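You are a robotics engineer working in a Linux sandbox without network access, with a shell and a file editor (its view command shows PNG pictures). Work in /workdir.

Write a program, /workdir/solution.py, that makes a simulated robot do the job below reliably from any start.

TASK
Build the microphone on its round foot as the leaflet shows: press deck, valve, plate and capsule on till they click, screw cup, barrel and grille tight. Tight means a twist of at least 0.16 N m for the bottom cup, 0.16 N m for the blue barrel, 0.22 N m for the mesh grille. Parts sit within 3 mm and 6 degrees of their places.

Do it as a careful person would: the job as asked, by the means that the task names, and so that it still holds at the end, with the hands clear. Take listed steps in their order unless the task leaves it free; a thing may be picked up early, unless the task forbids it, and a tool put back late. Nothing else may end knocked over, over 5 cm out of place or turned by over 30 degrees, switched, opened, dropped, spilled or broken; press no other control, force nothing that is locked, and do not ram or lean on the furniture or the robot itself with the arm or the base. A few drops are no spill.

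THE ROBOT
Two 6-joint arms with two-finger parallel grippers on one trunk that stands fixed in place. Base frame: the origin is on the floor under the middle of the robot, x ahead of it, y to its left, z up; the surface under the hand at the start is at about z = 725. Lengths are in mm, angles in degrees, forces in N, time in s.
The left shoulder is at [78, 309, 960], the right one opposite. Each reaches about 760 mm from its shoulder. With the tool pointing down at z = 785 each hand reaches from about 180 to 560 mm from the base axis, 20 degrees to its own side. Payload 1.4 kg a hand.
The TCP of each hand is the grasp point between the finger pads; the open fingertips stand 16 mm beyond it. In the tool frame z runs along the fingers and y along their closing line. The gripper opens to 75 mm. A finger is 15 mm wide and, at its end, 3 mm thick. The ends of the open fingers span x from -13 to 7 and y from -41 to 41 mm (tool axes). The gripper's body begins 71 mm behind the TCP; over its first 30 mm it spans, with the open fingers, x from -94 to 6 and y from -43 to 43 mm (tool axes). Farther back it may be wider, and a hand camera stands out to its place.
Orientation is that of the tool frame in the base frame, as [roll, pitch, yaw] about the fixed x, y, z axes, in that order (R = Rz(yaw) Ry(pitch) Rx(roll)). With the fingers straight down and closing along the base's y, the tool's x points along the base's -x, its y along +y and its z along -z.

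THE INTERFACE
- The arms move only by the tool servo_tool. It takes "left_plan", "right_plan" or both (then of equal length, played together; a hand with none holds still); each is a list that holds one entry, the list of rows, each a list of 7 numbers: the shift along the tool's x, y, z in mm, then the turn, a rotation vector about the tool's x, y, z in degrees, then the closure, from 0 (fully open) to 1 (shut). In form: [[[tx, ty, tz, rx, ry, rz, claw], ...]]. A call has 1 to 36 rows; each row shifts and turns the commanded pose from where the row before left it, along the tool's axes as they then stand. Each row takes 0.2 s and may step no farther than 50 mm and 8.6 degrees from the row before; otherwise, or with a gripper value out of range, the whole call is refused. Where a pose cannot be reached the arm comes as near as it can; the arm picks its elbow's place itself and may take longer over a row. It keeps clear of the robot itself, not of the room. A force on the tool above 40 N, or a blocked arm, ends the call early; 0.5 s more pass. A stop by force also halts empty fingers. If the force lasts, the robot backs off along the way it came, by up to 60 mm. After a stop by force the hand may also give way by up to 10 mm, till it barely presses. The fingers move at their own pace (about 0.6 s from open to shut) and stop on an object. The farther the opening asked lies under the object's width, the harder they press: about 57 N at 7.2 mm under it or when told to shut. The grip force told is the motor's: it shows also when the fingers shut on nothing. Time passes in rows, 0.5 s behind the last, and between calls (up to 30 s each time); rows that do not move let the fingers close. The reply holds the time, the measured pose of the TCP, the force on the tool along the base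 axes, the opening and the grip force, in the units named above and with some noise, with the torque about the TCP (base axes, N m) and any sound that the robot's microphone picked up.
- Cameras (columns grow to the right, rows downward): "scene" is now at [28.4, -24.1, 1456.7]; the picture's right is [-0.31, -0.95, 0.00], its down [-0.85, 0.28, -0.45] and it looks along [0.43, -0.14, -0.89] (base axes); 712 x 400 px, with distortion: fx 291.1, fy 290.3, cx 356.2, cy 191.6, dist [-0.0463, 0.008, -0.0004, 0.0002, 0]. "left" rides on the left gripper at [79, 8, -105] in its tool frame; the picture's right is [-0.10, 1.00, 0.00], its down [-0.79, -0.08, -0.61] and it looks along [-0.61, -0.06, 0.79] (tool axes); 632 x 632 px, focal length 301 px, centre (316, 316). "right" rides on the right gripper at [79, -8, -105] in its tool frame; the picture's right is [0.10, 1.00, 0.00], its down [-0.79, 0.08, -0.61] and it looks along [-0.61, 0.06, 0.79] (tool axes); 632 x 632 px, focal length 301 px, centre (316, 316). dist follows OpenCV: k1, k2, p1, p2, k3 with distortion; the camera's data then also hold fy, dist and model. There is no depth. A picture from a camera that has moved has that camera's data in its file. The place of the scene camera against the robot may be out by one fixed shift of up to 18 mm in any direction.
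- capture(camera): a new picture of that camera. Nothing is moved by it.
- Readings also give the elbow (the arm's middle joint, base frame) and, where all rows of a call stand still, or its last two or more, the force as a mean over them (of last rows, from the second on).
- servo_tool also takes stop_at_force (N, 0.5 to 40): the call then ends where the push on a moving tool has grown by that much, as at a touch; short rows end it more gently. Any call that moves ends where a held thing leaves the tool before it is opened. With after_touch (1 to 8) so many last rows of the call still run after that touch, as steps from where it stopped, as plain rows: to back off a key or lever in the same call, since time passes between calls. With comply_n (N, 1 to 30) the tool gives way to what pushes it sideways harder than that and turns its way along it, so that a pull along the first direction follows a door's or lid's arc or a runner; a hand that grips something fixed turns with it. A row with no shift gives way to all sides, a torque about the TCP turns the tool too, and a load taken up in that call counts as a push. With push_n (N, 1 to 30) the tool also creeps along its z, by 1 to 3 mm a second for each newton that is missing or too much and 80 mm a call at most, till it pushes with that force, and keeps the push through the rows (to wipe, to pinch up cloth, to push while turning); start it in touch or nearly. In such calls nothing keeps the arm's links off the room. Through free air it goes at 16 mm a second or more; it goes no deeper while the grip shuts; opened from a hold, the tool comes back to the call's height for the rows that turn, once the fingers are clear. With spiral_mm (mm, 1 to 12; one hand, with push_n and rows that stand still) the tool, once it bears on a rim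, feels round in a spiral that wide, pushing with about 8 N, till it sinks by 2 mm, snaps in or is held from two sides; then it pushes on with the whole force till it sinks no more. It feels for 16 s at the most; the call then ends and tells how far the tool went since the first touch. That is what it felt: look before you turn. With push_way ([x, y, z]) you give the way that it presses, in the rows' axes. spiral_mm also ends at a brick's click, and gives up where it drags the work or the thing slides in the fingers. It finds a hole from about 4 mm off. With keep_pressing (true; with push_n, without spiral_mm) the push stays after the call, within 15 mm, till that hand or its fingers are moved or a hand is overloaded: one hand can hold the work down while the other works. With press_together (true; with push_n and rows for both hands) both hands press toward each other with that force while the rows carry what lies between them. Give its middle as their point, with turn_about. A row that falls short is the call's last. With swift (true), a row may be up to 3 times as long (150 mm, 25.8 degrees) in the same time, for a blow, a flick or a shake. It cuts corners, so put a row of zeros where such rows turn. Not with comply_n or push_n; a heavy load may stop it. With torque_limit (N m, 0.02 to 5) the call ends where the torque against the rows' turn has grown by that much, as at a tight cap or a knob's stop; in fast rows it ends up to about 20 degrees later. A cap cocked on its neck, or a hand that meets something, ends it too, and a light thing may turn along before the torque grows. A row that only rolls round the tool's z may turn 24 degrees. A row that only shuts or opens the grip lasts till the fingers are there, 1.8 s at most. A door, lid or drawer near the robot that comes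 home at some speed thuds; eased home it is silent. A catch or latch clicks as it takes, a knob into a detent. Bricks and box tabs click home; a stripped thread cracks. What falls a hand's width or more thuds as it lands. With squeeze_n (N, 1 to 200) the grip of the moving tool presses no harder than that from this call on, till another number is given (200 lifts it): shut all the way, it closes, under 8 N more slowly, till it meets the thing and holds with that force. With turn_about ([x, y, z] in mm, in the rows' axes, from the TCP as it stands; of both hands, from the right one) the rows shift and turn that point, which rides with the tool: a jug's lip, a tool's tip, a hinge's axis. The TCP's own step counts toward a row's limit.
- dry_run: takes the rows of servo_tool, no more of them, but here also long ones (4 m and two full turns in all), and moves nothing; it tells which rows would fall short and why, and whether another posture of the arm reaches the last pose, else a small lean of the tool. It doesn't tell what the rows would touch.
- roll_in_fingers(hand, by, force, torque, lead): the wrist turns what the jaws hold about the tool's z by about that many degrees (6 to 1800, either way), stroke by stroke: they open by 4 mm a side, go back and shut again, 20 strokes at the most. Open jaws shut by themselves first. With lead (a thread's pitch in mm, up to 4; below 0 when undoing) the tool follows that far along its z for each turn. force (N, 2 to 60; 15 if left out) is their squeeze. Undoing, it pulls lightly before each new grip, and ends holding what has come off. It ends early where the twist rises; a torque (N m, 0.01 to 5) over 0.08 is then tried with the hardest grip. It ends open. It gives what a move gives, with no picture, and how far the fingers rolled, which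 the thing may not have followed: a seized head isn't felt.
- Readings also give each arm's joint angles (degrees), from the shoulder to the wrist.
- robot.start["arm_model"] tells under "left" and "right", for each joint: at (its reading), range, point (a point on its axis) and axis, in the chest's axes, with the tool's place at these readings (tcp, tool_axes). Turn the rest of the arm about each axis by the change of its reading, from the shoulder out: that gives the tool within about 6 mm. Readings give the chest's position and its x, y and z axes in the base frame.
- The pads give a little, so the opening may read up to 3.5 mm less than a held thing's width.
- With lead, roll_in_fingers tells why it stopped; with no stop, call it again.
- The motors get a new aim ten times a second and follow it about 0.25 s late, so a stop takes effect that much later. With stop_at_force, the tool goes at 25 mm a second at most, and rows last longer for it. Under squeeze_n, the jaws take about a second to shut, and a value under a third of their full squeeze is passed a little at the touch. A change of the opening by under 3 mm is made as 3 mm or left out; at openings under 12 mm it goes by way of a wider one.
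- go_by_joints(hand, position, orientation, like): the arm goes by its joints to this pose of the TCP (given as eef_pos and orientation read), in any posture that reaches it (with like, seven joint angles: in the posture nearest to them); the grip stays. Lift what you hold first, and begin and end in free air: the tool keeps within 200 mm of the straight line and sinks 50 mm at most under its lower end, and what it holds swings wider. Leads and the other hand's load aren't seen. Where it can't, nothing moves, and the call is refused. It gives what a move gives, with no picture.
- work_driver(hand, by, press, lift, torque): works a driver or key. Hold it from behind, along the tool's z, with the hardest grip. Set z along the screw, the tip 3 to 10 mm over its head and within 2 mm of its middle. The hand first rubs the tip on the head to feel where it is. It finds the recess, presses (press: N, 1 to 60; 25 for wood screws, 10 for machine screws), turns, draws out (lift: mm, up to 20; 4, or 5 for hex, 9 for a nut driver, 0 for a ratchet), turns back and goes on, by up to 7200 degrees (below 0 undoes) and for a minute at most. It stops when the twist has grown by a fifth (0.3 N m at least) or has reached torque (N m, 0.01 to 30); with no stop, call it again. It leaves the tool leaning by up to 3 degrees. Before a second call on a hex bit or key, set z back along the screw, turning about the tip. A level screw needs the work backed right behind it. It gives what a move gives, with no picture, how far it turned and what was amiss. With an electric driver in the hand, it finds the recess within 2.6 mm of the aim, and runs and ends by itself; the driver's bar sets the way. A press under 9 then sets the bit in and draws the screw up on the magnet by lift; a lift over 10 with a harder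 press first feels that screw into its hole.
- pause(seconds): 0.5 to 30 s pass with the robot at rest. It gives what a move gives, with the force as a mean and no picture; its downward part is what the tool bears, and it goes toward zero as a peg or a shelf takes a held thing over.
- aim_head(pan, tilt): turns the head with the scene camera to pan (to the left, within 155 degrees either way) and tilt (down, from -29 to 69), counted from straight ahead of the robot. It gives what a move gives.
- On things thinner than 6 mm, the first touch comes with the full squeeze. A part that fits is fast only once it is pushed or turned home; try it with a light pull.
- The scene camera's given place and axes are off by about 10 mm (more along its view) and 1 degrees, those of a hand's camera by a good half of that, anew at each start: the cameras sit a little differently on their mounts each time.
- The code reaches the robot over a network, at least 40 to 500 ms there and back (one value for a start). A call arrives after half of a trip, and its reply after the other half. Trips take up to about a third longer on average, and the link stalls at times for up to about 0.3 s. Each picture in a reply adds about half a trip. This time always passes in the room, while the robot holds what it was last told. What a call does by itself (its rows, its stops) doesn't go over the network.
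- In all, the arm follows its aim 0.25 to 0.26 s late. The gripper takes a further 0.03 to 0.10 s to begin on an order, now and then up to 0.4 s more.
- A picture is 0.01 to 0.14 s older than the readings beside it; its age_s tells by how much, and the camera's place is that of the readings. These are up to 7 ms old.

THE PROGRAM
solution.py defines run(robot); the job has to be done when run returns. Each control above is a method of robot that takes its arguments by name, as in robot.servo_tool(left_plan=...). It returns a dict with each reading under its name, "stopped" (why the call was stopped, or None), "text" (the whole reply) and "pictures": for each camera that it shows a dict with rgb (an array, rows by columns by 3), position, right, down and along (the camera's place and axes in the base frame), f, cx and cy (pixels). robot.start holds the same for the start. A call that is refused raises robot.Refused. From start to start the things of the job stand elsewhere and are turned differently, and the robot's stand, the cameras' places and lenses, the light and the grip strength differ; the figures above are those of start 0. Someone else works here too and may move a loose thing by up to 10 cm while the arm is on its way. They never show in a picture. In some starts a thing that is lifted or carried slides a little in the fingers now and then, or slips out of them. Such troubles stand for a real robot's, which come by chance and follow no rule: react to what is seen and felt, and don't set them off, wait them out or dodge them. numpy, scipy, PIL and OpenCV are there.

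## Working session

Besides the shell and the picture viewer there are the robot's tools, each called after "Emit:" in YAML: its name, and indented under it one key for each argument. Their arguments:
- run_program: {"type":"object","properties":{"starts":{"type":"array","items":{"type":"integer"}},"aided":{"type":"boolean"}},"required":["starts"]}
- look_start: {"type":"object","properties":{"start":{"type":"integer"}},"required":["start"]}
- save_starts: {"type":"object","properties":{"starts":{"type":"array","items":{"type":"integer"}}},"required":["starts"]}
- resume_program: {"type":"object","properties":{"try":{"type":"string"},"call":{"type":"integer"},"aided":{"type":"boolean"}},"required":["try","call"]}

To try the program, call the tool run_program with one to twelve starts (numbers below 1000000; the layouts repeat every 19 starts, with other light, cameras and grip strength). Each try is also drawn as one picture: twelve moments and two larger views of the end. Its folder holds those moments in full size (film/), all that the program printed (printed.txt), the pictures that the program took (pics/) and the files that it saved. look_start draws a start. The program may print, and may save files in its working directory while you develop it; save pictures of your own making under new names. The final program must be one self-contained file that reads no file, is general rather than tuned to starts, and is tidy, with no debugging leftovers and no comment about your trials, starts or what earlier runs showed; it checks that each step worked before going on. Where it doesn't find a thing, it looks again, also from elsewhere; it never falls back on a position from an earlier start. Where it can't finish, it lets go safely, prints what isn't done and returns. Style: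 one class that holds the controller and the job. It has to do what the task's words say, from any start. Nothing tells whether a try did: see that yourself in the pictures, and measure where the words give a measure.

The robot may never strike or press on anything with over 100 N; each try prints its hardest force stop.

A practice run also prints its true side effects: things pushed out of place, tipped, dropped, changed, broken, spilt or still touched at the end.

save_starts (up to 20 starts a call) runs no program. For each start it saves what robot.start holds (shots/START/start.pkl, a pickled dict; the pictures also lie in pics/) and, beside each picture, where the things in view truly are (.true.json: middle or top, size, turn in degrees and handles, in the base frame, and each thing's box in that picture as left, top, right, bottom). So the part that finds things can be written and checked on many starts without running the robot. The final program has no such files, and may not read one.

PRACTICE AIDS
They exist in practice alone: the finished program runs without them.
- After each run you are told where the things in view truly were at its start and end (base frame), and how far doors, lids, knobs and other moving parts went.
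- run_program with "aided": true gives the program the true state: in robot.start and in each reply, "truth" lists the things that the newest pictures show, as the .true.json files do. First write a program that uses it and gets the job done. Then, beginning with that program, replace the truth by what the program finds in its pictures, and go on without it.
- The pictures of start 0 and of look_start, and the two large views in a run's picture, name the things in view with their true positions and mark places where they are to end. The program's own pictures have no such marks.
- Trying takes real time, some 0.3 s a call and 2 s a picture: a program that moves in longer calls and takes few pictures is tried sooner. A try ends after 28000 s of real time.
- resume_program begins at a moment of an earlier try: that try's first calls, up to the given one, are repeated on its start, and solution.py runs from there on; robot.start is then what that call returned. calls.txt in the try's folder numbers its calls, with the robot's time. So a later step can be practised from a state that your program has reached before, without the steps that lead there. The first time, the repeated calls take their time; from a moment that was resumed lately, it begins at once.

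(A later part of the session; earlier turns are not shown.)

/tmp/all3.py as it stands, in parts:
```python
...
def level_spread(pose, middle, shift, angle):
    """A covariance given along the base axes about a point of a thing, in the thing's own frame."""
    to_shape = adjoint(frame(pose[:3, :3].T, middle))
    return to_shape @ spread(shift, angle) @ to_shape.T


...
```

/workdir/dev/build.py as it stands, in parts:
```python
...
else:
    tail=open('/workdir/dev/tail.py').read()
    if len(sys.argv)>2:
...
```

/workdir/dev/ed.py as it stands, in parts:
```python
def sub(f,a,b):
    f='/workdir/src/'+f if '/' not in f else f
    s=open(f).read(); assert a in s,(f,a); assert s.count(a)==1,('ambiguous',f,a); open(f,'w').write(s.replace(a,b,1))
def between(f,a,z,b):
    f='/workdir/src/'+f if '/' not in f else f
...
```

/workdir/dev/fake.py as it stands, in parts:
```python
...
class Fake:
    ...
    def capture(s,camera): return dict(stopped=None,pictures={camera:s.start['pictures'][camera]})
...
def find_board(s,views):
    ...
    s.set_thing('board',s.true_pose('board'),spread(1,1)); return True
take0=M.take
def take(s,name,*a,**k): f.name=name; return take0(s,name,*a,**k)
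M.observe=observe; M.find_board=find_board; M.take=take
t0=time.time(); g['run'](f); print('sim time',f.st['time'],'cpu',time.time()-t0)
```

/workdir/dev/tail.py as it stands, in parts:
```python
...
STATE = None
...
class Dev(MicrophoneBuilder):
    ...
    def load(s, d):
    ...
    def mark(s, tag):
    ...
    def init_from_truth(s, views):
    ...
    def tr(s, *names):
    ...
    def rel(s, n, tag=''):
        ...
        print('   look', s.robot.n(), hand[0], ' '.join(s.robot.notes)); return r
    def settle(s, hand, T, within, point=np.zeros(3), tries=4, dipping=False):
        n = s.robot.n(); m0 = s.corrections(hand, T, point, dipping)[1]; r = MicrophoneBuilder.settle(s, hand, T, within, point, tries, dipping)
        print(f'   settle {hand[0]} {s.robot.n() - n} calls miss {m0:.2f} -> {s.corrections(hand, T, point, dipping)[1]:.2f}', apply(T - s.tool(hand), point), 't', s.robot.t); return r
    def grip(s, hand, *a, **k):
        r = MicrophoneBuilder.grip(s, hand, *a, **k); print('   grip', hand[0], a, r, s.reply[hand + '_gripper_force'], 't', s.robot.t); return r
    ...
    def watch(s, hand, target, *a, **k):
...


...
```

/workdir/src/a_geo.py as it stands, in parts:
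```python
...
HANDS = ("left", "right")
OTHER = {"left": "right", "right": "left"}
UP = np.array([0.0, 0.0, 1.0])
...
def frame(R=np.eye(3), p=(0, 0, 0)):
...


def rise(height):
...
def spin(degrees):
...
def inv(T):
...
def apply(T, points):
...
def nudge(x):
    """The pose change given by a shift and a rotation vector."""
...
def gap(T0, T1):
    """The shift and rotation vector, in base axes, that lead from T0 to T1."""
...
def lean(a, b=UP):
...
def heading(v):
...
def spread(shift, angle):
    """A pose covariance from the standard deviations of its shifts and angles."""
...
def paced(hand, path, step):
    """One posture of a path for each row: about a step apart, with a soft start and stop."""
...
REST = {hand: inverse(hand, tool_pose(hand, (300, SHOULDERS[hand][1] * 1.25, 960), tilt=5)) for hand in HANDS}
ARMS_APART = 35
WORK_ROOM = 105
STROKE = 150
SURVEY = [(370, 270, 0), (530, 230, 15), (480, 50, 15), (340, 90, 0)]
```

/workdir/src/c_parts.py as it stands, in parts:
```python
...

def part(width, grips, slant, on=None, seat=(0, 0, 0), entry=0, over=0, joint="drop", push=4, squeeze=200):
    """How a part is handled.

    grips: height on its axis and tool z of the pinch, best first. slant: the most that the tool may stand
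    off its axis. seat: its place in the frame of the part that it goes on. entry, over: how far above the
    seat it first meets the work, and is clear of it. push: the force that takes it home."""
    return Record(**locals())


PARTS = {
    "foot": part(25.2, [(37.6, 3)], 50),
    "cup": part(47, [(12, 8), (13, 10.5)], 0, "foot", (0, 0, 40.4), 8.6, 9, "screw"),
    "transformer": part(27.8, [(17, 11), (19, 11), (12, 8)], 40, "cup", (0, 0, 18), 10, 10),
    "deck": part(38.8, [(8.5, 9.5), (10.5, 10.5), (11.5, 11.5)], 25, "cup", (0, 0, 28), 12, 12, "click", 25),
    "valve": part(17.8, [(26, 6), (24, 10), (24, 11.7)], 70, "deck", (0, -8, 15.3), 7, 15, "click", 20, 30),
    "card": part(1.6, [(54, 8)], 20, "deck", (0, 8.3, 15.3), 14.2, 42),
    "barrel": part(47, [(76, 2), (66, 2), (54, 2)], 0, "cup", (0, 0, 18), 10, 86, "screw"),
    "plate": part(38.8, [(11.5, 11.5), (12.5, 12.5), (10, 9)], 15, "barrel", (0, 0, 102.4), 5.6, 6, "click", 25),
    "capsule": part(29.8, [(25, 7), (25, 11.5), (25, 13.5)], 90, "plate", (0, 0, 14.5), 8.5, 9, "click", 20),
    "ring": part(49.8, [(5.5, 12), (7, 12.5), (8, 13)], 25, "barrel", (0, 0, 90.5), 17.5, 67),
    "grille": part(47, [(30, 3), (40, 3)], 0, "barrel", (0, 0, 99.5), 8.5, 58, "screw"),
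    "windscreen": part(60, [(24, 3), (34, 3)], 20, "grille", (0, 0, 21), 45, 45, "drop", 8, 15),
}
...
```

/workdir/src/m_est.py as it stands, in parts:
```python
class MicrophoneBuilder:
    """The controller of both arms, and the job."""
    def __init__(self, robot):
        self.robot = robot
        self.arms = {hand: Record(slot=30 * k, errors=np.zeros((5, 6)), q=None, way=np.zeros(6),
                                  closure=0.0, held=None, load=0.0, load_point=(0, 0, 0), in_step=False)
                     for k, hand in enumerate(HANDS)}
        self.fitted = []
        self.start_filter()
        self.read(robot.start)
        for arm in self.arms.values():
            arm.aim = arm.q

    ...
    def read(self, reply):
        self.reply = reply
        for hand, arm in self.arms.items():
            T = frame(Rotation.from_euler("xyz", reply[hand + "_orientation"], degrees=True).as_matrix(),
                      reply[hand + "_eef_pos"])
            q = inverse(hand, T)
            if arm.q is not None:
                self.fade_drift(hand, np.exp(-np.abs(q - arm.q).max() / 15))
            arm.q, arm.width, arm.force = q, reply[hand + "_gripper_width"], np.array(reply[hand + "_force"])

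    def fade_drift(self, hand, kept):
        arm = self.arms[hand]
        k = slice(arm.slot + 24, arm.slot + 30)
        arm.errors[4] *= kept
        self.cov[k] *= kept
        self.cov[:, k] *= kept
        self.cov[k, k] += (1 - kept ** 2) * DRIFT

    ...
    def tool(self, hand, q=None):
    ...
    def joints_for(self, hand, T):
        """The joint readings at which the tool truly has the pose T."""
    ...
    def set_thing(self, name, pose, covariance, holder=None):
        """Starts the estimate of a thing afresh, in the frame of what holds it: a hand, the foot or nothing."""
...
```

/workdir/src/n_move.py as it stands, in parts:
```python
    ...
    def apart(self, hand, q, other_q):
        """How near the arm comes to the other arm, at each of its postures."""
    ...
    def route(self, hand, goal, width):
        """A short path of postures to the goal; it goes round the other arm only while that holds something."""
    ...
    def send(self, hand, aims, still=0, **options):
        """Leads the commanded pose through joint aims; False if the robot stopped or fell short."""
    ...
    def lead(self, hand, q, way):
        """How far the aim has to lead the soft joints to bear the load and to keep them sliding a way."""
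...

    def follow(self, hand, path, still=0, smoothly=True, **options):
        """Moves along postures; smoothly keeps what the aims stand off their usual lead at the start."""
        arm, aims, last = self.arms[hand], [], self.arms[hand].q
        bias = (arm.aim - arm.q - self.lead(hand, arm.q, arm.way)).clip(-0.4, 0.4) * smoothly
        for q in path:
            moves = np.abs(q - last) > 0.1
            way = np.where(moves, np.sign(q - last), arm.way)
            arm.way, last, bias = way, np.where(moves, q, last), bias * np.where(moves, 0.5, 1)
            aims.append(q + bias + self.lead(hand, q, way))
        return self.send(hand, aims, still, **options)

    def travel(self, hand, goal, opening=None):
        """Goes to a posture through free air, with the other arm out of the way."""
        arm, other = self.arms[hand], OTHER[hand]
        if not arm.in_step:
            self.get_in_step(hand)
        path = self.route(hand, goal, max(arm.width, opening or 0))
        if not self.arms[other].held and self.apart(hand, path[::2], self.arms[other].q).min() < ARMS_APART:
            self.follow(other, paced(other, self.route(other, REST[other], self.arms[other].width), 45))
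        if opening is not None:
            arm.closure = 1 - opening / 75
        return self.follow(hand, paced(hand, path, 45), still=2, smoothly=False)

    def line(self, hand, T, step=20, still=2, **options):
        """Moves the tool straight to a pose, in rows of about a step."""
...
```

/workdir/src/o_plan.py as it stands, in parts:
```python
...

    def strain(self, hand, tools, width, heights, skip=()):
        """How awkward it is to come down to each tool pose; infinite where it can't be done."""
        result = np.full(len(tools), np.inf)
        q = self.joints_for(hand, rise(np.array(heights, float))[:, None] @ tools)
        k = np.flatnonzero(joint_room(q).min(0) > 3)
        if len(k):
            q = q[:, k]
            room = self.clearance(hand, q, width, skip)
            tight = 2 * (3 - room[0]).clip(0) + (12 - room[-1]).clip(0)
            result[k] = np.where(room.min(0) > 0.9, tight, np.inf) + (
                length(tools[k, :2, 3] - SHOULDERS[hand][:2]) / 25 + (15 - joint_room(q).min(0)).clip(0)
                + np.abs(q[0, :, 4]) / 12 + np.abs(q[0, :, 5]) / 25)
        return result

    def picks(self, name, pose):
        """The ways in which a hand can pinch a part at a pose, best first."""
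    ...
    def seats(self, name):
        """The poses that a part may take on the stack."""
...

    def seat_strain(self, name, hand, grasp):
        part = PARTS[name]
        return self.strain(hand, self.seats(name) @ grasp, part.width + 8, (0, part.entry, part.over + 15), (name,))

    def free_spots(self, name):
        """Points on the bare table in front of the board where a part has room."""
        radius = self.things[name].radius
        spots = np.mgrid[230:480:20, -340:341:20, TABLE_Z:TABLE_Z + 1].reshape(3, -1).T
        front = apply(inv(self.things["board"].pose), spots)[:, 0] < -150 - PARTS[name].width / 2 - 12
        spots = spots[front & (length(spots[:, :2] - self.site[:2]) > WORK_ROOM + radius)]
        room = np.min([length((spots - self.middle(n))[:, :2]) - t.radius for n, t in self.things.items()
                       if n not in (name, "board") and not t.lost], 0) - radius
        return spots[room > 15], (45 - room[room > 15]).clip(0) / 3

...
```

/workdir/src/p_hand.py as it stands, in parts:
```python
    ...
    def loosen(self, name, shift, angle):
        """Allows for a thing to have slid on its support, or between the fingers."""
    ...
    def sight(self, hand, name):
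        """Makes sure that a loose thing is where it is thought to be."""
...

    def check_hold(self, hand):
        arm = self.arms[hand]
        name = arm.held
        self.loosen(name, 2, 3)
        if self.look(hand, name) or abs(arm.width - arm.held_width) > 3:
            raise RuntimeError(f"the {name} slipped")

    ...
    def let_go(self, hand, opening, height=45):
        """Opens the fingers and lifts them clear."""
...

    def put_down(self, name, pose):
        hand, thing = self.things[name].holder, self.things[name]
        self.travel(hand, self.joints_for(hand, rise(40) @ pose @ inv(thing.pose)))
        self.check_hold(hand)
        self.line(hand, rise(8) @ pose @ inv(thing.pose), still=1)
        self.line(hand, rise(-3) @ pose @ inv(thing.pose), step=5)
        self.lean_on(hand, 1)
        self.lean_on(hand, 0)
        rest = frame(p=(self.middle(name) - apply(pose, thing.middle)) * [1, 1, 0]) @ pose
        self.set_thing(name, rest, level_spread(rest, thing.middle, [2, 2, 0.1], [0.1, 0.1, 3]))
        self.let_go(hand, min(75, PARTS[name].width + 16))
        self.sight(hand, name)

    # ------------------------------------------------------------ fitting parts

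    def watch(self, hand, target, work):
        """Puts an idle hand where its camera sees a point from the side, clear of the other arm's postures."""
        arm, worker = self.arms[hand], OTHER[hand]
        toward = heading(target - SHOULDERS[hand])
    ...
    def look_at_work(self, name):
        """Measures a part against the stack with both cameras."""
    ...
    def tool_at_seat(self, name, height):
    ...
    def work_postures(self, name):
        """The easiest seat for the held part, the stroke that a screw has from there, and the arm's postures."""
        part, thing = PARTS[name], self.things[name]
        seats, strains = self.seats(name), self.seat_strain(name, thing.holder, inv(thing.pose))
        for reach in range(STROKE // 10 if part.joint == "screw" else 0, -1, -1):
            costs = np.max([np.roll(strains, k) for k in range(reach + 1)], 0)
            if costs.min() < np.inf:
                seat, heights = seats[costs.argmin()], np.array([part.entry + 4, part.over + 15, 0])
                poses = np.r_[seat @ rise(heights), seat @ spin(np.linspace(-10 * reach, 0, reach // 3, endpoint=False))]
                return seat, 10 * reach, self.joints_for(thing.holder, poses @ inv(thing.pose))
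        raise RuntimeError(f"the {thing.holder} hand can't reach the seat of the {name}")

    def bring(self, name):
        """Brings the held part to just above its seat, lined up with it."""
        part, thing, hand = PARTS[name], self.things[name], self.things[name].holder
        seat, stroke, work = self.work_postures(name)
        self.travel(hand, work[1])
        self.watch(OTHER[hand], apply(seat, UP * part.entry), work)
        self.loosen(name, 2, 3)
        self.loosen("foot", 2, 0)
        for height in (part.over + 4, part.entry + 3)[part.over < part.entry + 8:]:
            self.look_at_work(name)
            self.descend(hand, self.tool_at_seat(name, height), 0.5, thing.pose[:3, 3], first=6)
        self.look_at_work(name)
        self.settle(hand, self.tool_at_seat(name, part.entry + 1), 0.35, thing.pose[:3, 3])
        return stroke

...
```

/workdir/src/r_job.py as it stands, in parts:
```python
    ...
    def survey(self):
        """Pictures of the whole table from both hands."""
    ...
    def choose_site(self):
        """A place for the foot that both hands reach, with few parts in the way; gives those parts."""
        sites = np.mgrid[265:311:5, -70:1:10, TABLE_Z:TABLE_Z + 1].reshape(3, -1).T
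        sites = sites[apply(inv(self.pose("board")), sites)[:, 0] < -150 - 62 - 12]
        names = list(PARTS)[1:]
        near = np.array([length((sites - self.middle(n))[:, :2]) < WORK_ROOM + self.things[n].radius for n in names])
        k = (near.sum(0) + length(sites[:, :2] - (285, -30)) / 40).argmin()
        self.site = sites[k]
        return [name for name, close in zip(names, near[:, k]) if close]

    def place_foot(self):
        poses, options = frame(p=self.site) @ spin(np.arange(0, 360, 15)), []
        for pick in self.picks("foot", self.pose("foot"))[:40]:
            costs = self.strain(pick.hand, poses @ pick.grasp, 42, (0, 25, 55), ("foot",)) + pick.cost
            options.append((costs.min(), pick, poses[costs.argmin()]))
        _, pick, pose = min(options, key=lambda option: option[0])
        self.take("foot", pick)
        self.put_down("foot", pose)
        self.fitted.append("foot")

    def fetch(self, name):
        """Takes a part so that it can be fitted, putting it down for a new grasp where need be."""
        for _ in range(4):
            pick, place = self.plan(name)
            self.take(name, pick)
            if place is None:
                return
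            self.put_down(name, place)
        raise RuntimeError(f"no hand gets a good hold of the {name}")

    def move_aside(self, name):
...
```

```bash
cd /workdir; cat > /tmp/e.py <<'E'
exec(open('/workdir/dev/ed.py').read())
between('n_move.py','    def follow(','    def travel(','''    def follow(self, hand, path, still=0, smoothly=True, loads=None, **options):
        """Moves along postures; smoothly keeps what the aims stand off their usual lead at the start."""
        arm, aims, last = self.arms[hand], [], self.arms[hand].q
        bias = (arm.aim - arm.q - self.lead(hand, arm.q, arm.way)).clip(-0.4, 0.4) * smoothly
        for k, q in enumerate(path):
            moves = np.abs(q - last) > 0.1
            arm.way, last = np.where(moves, np.sign(q - last), arm.way), np.where(moves, q, last)
            arm.load, bias = arm.load if loads is None else loads[k], bias * np.where(moves, 0.5, 1)
            aims.append(q + bias + self.lead(hand, q, arm.way))
        return self.send(hand, aims, still, **options)

    def make_way(self, hand, path):
        """Sends the other arm to its rest if it stands in the way."""
        other = OTHER[hand]
        if not self.arms[other].held and self.apart(hand, path[::2], self.arms[other].q).min() < ARMS_APART:
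            self.follow(other, paced(other, self.route(other, REST[other], self.arms[other].width), 45))

''')
sub('n_move.py','''        arm, other = self.arms[hand], OTHER[hand]
        if not arm.in_step:''','''        arm = self.arms[hand]
        if not arm.in_step:''')
sub('n_move.py','''        if not self.arms[other].held and self.apart(hand, path[::2], self.arms[other].q).min() < ARMS_APART:
            self.follow(other, paced(other, self.route(other, REST[other], self.arms[other].width), 45))
        if opening''','''        self.make_way(hand, path)
        if opening''')
sub('n_move.py','tries=4, dipping','tries=6, dipping')
sub('/workdir/dev/tail.py','tries=4, dipping','tries=6, dipping')
sub('o_plan.py','heights, skip=()):','heights, skip=(), least=0.9):')
sub('o_plan.py','room.min(0) > 0.9,','room.min(0) > least,')
between('o_plan.py','    def seat_strain(','    def free_spots(','''    def seat_strain(self, name, hand, grasp, least=0.9):
        part, tools = PARTS[name], self.seats(name) @ grasp
        return self.strain(hand, tools, part.width + 8, (0, part.entry, part.over + 15), (name,), least)

''')
between('p_hand.py','    def take(','    def check_hold(','''    def pinch(self, name, pick):
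        hand, arm, part = pick.hand, self.arms[pick.hand], PARTS[name]
        self.travel(hand, self.joints_for(hand, rise(55) @ self.pose(name) @ pick.grasp), pick.opening)
        self.sight(hand, name)
        self.line(hand, rise(20) @ self.pose(name) @ pick.grasp)
        self.sight(hand, name)
        self.line(hand, rise(5) @ self.pose(name) @ pick.grasp, step=12)
        self.settle(hand, rise(4) @ self.pose(name) @ pick.grasp, 2, tries=2)
        self.line(hand, self.pose(name) @ pick.grasp, step=4)
        self.settle(hand, self.pose(name) @ pick.grasp, 1)
        off = gap(np.eye(4), inv(self.tool(hand)) @ self.pose(name) @ pick.grasp)
        width = self.grip(hand, 0, part.squeeze)
        if not part.width - 5 < width < part.width + 3:
            self.let_go(hand, pick.opening)
            raise RuntimeError(f"the fingers missed the {name}")
        self.set_thing(name, nudge(off * [1, 0, 1, 0, 1, 0]) @ inv(pick.grasp), np.zeros((6, 6)), hand)
        self.loosen(name, 1.5, 2)
        arm.held, arm.held_width = name, width

    def take(self, name, pick):
        self.pinch(name, pick)
        self.line(pick.hand, rise(55) @ self.tool(pick.hand))
        self.check_hold(pick.hand)

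''')
between('p_hand.py','    def put_down(','    # ------------------------------------------------------------ fitting','''    def put_down(self, name, pose):
        hand, thing = self.things[name].holder, self.things[name]
        self.travel(hand, self.joints_for(hand, rise(40) @ pose @ inv(thing.pose)))
        self.check_hold(hand)
        self.line(hand, rise(8) @ pose @ inv(thing.pose))
        self.settle(hand, rise(7) @ pose @ inv(thing.pose), 2.5, tries=2)
        self.line(hand, rise(-4) @ pose @ inv(thing.pose), step=5)
        self.leave(name, pose)

    def leave(self, name, pose, doubt=2):
        """Lets go of a thing that has come to rest on the table about as meant."""
        hand, thing = self.things[name].holder, self.things[name]
        rest = frame(p=(self.middle(name) - apply(pose, thing.middle)) * [1, 1, 0]) @ pose
        self.set_thing(name, rest, level_spread(rest, thing.middle, [doubt, doubt, 0.1], [0.1, 0.1, 3]))
        self.let_go(hand, min(75, PARTS[name].width + 16))
        self.sight(hand, name)

''')
sub('p_hand.py','self.seat_strain(name, thing.holder, inv(thing.pose))','self.seat_strain(name, thing.holder, inv(thing.pose), -3)')
between('p_hand.py','    def bring(',None,'''    def height(self, name):
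        """How far a part is above its seat."""
        return (inv(self.seat(name)) @ self.pose(name))[2, 3]

    def bring(self, name):
        """Brings the held part over its seat, with the other hand's camera looking on."""
        part, thing, hand = PARTS[name], self.things[name], self.things[name].holder
        seat, stroke, work = self.work_postures(name)
        self.travel(hand, work[1])
        self.watch(OTHER[hand], apply(seat, UP * part.entry), work)
        self.loosen(name, 2, 3)
        self.loosen("foot", 2, 0)
        if part.over > part.entry + 8:
            self.look_at_work(name)
            self.line(hand, self.tool_at_seat(name, part.over + 5))
            self.look_at_work(name)
            self.settle(hand, self.tool_at_seat(name, part.over + 4), 1, thing.pose[:3, 3])
        return stroke

    def enter(self, name):
        """Lowers the held part into its fit, trying a little to each side if it comes down on a rim."""
        part, thing, hand = PARTS[name], self.things[name], self.things[name].holder
        for shift in PECKS:
            self.look_at_work(name)
            self.line(hand, self.tool_at_seat(name, part.entry + 4), step=10)
            self.look_at_work(name)
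            self.dip(hand, frame(p=shift) @ self.tool_at_seat(name, part.entry), thing.pose[:3, 3], 2.5)
            self.line(hand, self.tool_at_seat(name, part.entry - 9), step=3)
            if self.height(name) > part.entry - 3:
                self.wiggle(hand)
            if self.height(name) < part.entry - 3:
                return
            self.line(hand, self.tool_at_seat(name, part.entry + 8), step=10)
        raise RuntimeError(f"the {name} doesn't go in")

    def wiggle(self, hand):
        """Rocks the wrist gently all round."""
        arm, angles = self.arms[hand], np.arange(16) * np.pi / 4
        middle = arm.aim - self.lead(hand, arm.q, arm.way) + self.lead(hand, arm.q, arm.way * [1, 1, 1, 0, 0, 1])
        circle = np.c_[np.zeros((16, 3)), np.cos(angles), 1.2 * np.sin(angles), 0 * angles]
        arm.way = arm.way * [1, 1, 1, 0, 0, 1]
        self.send(hand, [*(middle + circle * np.sin(np.linspace(0.6, 2.6, 16))[:, None] * 1.5), middle], still=1)

    def lower(self, name, height):
        """Slides a part that has entered down to a height over its seat, and leans on it lightly."""
        hand = self.things[name].holder
        self.line(hand, self.tool_at_seat(name, min(height, self.height(name) - 1)), step=6)
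        self.lean_on(hand, 3, self.things[name].pose[:3, 3])
        self.wiggle(hand)

    def press(self, name):
        """Presses harder and harder till the part clicks."""
        hand = self.things[name].holder
        for force in np.arange(7, PARTS[name].push + 1, 3):
            going = self.lean_on(hand, force, self.things[name].pose[:3, 3])
            if not going or self.clicked:
                break

    def screw(self, name, stroke):
        """Turns the held part stroke by stroke till it is tight."""
        part, thing, hand = PARTS[name], self.things[name], self.things[name].holder
        axis, grasp, turned = self.seat(name), inv(thing.pose), 0
        angles = np.r_[2, np.arange(7.5, stroke + 1, 7.5)]
        while turned < 2200:
            self.lean_on(hand, 4, thing.pose[:3, 3])
            start = self.tool(hand)
            path = self.joints_for(hand, axis @ spin(-angles) @ rise(self.height(name)) @ grasp)
            loose = self.follow(hand, path, still=1, torque_limit=part.twist)
            turned += heading((inv(start) @ self.tool(hand))[:3, 0]) % 360
            self.stroke_done(name, turned)
            if not loose:
                return
            self.lean_on(hand, 0)
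            self.grip(hand, part.width + 12)
            raised = rise(max(part.thread - PITCH * turned / 360, 0)) @ grasp
            self.follow(hand, self.joints_for(hand, axis @ spin(-np.r_[angles[-2::-1], 0]) @ raised), still=2)
            self.settle(hand, axis @ raised, 1.2, tries=3)
            self.grip(hand, 0)
        raise RuntimeError(f"the {name} doesn't get tight")

    def stroke_done(self, name, turned):
        pass

    def release(self, name):
        """Leaves a part on the stack and measures how it sits there."""
        part, hand = PARTS[name], self.things[name].holder
        self.lean_on(hand, 0)
        pose = inv(self.pose("foot")) @ self.pose(name)
        self.grip(hand, part.width + 12)
        self.set_thing(name, pose, spread([0.7, 0.7, 2], [1.5, 1.5, 3]), "foot")
        self.let_go(hand, part.width + 12, 25)
        self.look_at_work(name)

    def fit(self, name):
        part, thing = PARTS[name], self.things[name]
        stroke = self.bring(name)
        self.clicked = False
        self.enter(name)
        self.lower(name, part.thread)
        if part.joint == "screw":
            self.screw(name, stroke)
        elif part.joint == "click":
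            if lean(-self.tool(thing.holder)[:3, 2]) > 20:
                self.release(name)
                self.pinch(name, min(self.picks(name, self.pose(name)), key=lambda pick: pick.cost + abs(pick.slant)))
            self.press(name)
        self.release(name)
''')
between('r_job.py','    def place_foot(','    def fetch(','''    def place_foot(self):
        """Carries the foot to the site in one sweep: its weight bends the arm so far that a halt counts as blocked."""
        poses, options = frame(p=self.site) @ spin(np.arange(0, 360, 15)), []
        for pick in self.picks("foot", self.pose("foot"))[:40]:
            costs = self.strain(pick.hand, poses @ pick.grasp, 42, (0, 25, 55), ("foot",)) + pick.cost
            options.append((costs.min(), pick, poses[costs.argmin()]))
        _, pick, pose = min(options, key=lambda option: option[0])
        hand = pick.hand
        self.pinch("foot", pick)
        down = self.joints_for(hand, rise(np.array([30.0, 19, 10, 4, 0, -2, -3, -3])) @ pose @ pick.grasp)
        across = self.route(hand, down[0], self.arms[hand].width)
        self.make_way(hand, np.r_[across, down])
        path = np.r_[[across[0]] * 2, paced(hand, across, 30)[:-1], down]
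        self.follow(hand, path, still=2, loads=FOOT_WEIGHT * np.r_[0.35, 0.7, np.ones(len(path) - 5), 0.7, 0.3, 0])
        self.leave("foot", pose, doubt=5)
        self.fitted.append("foot")

''')
sub('r_job.py','-150 - 62 - 12','-150 - 62 - 18')
sub('a_geo.py','STROKE = 150\n','STROKE = 150\nPITCH = 1.5\nFOOT_WEIGHT = 13\nPECKS = [(0, 0, 0), (0, 0, 0), (1.5, 0, 0), (-1.5, 0, 0), (0, 1.5, 0), (0, -1.5, 0)]\n')
sub('c_parts.py','joint="drop", push=4, squeeze=200):','joint="drop", push=4, squeeze=200, thread=0, twist=0.3):')
sub('c_parts.py','8.6, 9, "screw")','8.6, 9, "screw", thread=4.6)')
sub('c_parts.py','10, 86, "screw")','25.3, 86, "screw", thread=4.6)')
sub('c_parts.py','17.5, 67)','26.4, 67)')
sub('c_parts.py','8.5, 58, "screw")','17.4, 58, "screw", thread=4.6, twist=0.35)')
sub('c_parts.py','45, 45, "drop", 8, 15)','36, 45, "drop", 8, 15)')
sub('c_parts.py','12, 12, "click", 25)','12, 12, "click", 31)')
sub('c_parts.py','5.6, 6, "click", 25)','5.6, 6, "click", 31)')
sub('c_parts.py','8.5, 9, "click", 20)','8.5, 9, "click", 31)')
sub('c_parts.py','"click", 20, 30)','"click", 25, 30)')
sub('m_est.py','''        self.reply = reply
''','''        self.reply = reply
        self.clicked |= "click" in reply.get("text", "")
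''')
sub('m_est.py','self.fitted = []','self.fitted, self.clicked = [], False')
sub('/workdir/dev/tail.py','''    def grip(s, hand''','''    def held(s, tag, hand):
        if s.arms[hand].held in PARTS and s.arms[hand].held != 'foot' and 'foot' in s.fitted: s.rel(s.arms[hand].held, tag)
    def dip(s, hand, *a): r = MicrophoneBuilder.dip(s, hand, *a); s.held('dipped', hand); return r
    def wiggle(s, hand): s.held('pre-wiggle', hand); MicrophoneBuilder.wiggle(s, hand); s.held('wiggled', hand)
    def enter(s, name): MicrophoneBuilder.enter(s, name); s.rel(name, 'entered')
    def lean_on(s, hand, f, *a):
        r = MicrophoneBuilder.lean_on(s, hand, f, *a)
        if f > 5: s.held(f'lean {f}', hand)
        return r
    def stroke_done(s, name, turned):
        s.rel(name, f'stroke {turned:.0f}'); s.robot.capture(camera=OTHER[s.things[name].holder]); s.tr(name, 'foot')
    def release(s, name): MicrophoneBuilder.release(s, name); s.rel(name, 'left'); s.tr(name, 'foot')
    def grip(s, hand''')
E
python /tmp/e.py; cat > /tmp/j_mech.py <<'E'
def job(b):
    if not STATE:
        views = b.survey(); b.find_board(views); b.init_from_truth(views); b.mark('surveyed')
        for n in b.choose_site(): b.move_aside(n); b.tr(n)
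        print('site', b.site); b.place_foot(); b.tr('foot'); b.mark('foot')
    for name in list(PARTS)[1:]:
        if name in b.fitted: continue
        if b.things[name].holder not in HANDS: b.fetch(name); b.tr(name); b.mark(name + '_held')
        b.fit(name); b.fitted.append(name); b.mark(name + '_done')
E
python dev/build.py /tmp/j_mech.py; sed -i 's/^M.observe=observe/M.screw=lambda s,n,k: None\nM.observe=observe/' dev/fake.py; for s in 0 8; do python dev/fake.py $s | grep -v "look\|settle\|grip\|truth\|rel " | tail -32; done; python - <<'E'
import pickle
L=pickle.load(open('/workdir/runs/014_start0/log.pkl','rb')); print(L[0][2].get('text','NONE')[:1500]); print(L[5][2]['text'][-900:])
E
```

```text
built 1532 lines
board [0. 0. 0.]
== surveyed call 19 t 23.9
   plan capsule 7.7s right rank 1 slant 98 steep 1 open 52 cost 21 -> LIE 274,-239
site [285. -30. 725.]
Traceback (most recent call last):
  File "/workdir/solution.py", line 1518, in run
    job(b)
    ~~~^^^
  File "/workdir/solution.py", line 1528, in job
    print('site', b.site); b.place_foot(); b.tr('foot'); b.mark('foot')
                           ~~~~~~~~~~~~^^
  File "/workdir/solution.py", line 1380, in place_foot
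    self.pinch("foot", pick)
    ~~~~~~~~~~^^^^^^^^^^^^^^
  File "/workdir/solution.py", line 1139, in pinch
    raise RuntimeError(f"the fingers missed the {name}")
RuntimeError: the fingers missed the foot
sim time 58.5 cpu 7.127116441726685
board [0. 0. 0.]
== surveyed call 19 t 24.1
   plan plate 9.2s right rank 0 slant 0 steep 0 open 61 cost 14 -> up 250,-340
site [285. -30. 725.]
Traceback (most recent call last):
  File "/workdir/solution.py", line 1518, in run
    job(b)
    ~~~^^^
  File "/workdir/solution.py", line 1528, in job
    print('site', b.site); b.place_foot(); b.tr('foot'); b.mark('foot')
                           ~~~~~~~~~~~~^^
  File "/workdir/solution.py", line 1380, in place_foot
    self.pinch("foot", pick)
    ~~~~~~~~~~^^^^^^^^^^^^^^
  File "/workdir/solution.py", line 1139, in pinch
    raise RuntimeError(f"the fingers missed the {name}")
RuntimeError: the fingers missed the foot
sim time 61.3 cpu 9.536848306655884
time: 0.0
left_eef_pos: [281.3, 428.2, 954.4]
left_orientation: [179.8, -1.1, -179.6]
left_force: [-1.0, -0.5, -0.4]
left_torque: [0.0, -0.01, 0.04]
left_gripper_width: 75.1
left_gripper_force: 0.0
left_joint angles: [-25.5, 6.0, 0.0, 104.3, 70.6, 90.7, -25.1]
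left_elbow: [103.1, 320.9, 1223.1]
right_eef_pos: [344.7, -189.7, 956.4]
right_orientation: [179.4, -0.1, -179.7]
right_force: [0.3, -0.2, -0.8]
right_torque: [-0.03, 0.0, 0.03]
right_gripper_width: 75.1
right_gripper_force: 0.2
right_joint angles: [18.3, 16.4, 0.0, 91.1, 72.4, 89.4, 17.9]
right_elbow: [149.9, -269.9, 1213.0]
chest position: [0.0, 0.1, 960.1]
chest axes: [[1.0, -0.0004, 0.0], [0.0004, 1.0, 0.0], [0.0, 0.0, 1.0]]
head pan, tilt: [-18.0, 63.0]
taken
```

```bash
cd /workdir; sed -i 's/take0=M.take/take0=M.pinch/; s/M.take=take/M.pinch=take/' dev/fake.py; for s in 0 8; do (python dev/fake.py $s | grep -v "look\|settle\|grip\|truth\|rel " | tail -42 > /tmp/o$s.txt) & done; wait; cat /tmp/o0.txt; tail -12 /tmp/o8.txt
```

```text
   plan transformer 1.4s left rank 1 slant 0 steep 0 open 50 cost 31 fit
== transformer_held call 82 t 117.4
   watch right True 0.9s dist 302 slope 10 bearing 80 q [ -9.    23.86  36.86  71.99  64.84 -98.45]
== transformer_done call 99 t 143.1
   plan deck 3.0s left rank 0 slant 0 steep 0 open 61 cost 21 fit
== deck_held call 108 t 154.5
   watch right True 0.2s dist 301 slope 8 bearing 80 q [ -9.    23.86  36.86  71.99  64.84 -98.45]
== deck_done call 124 t 173.9
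   plan valve 19.0s left rank 1 slant 98 steep 8 open 40 cost 29 -> LIE 253,317
   plan valve 0.7s left rank 2 slant 68 steep 22 open 40 cost 24 fit
== valve_held call 149 t 208.8
   watch right True 0.2s dist 293 slope 6 bearing 81 q [ -9.    23.86  36.86  71.99  64.84 -98.45]
== valve_done call 178 t 251.7
   plan card 0.1s left rank 0 slant 8 steep 8 open 24 cost 20 fit
== card_held call 187 t 264.9
   watch right True 0.3s dist 193 slope 3 bearing 98 q [ 11.96  48.18   5.65  56.19  71.77 -44.07]
== card_done call 210 t 295.0
== barrel_held call 235 t 332.7
   watch right True 0.6s dist 273 slope 5 bearing 106 q [  0.47  19.48  35.29  28.29  65.64 -74.69]
== barrel_done call 257 t 360.5
   plan plate 1.8s right rank 0 slant 0 steep 0 open 61 cost 18 fit
== plate_held call 266 t 373.1
   watch left True 0.3s dist 210 slope 9 bearing -76 q [-15.87  40.27  34.49  24.57 -73.19 -34.01]
== plate_done call 284 t 399.9
   plan capsule 0.3s right rank 1 slant -82 steep 15 open 52 cost 24 fit
== capsule_held call 293 t 413.9
   watch left True 0.3s dist 208 slope 5 bearing -76 q [-15.87  40.27  34.49  24.57 -73.19 -34.01]
== capsule_done call 321 t 449.7
   plan ring 2.2s right rank 1 slant 8 steep 8 open 72 cost 24 fit
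== ring_held call 330 t 462.7
   watch left True 0.1s dist 208 slope 6 bearing -76 q [-15.87  40.27  34.49  24.57 -73.19 -34.01]
== ring_done call 351 t 486.0
   plan grille 4.3s right rank 0 slant -45 steep 45 open 69 cost 32 -> up 250,-220
   plan grille 2.4s right rank 0 slant 0 steep 0 open 69 cost 10 fit
== grille_held call 376 t 524.3
   watch left True 0.2s dist 208 slope 6 bearing -76 q [-15.87  40.27  34.49  24.57 -73.19 -34.01]
== grille_done call 397 t 547.8
   plan windscreen 1.5s right rank 0 slant 15 steep 15 open 75 cost 14 fit
== windscreen_held call 407 t 566.1
   watch left True 0.2s dist 202 slope 22 bearing -80 q [-15.27  22.9   32.58  37.49 -67.66 -49.13]
== windscreen_done call 428 t 590.4
sim time 590.4 cpu 88.8744101524353
   watch left True 0.1s dist 208 slope 6 bearing -76 q [-15.87  40.27  34.49  24.57 -73.19 -34.01]
== ring_done call 351 t 482.4
   plan grille 5.3s right rank 0 slant -45 steep 45 open 69 cost 26 -> up 250,-180
   plan grille 3.1s right rank 0 slant 0 steep 0 open 69 cost 10 fit
== grille_held call 376 t 521.3
   watch left True 0.2s dist 208 slope 6 bearing -76 q [-15.87  40.27  34.49  24.57 -73.19 -34.01]
== grille_done call 397 t 543.6
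   plan windscreen 1.0s right rank 0 slant 15 steep 15 open 75 cost 13 fit
== windscreen_held call 406 t 556.4
   watch left True 0.2s dist 202 slope 22 bearing -80 q [-15.27  22.9   32.58  37.49 -67.66 -49.13]
== windscreen_done call 427 t 580.5
sim time 580.5 cpu 92.67589926719666
```

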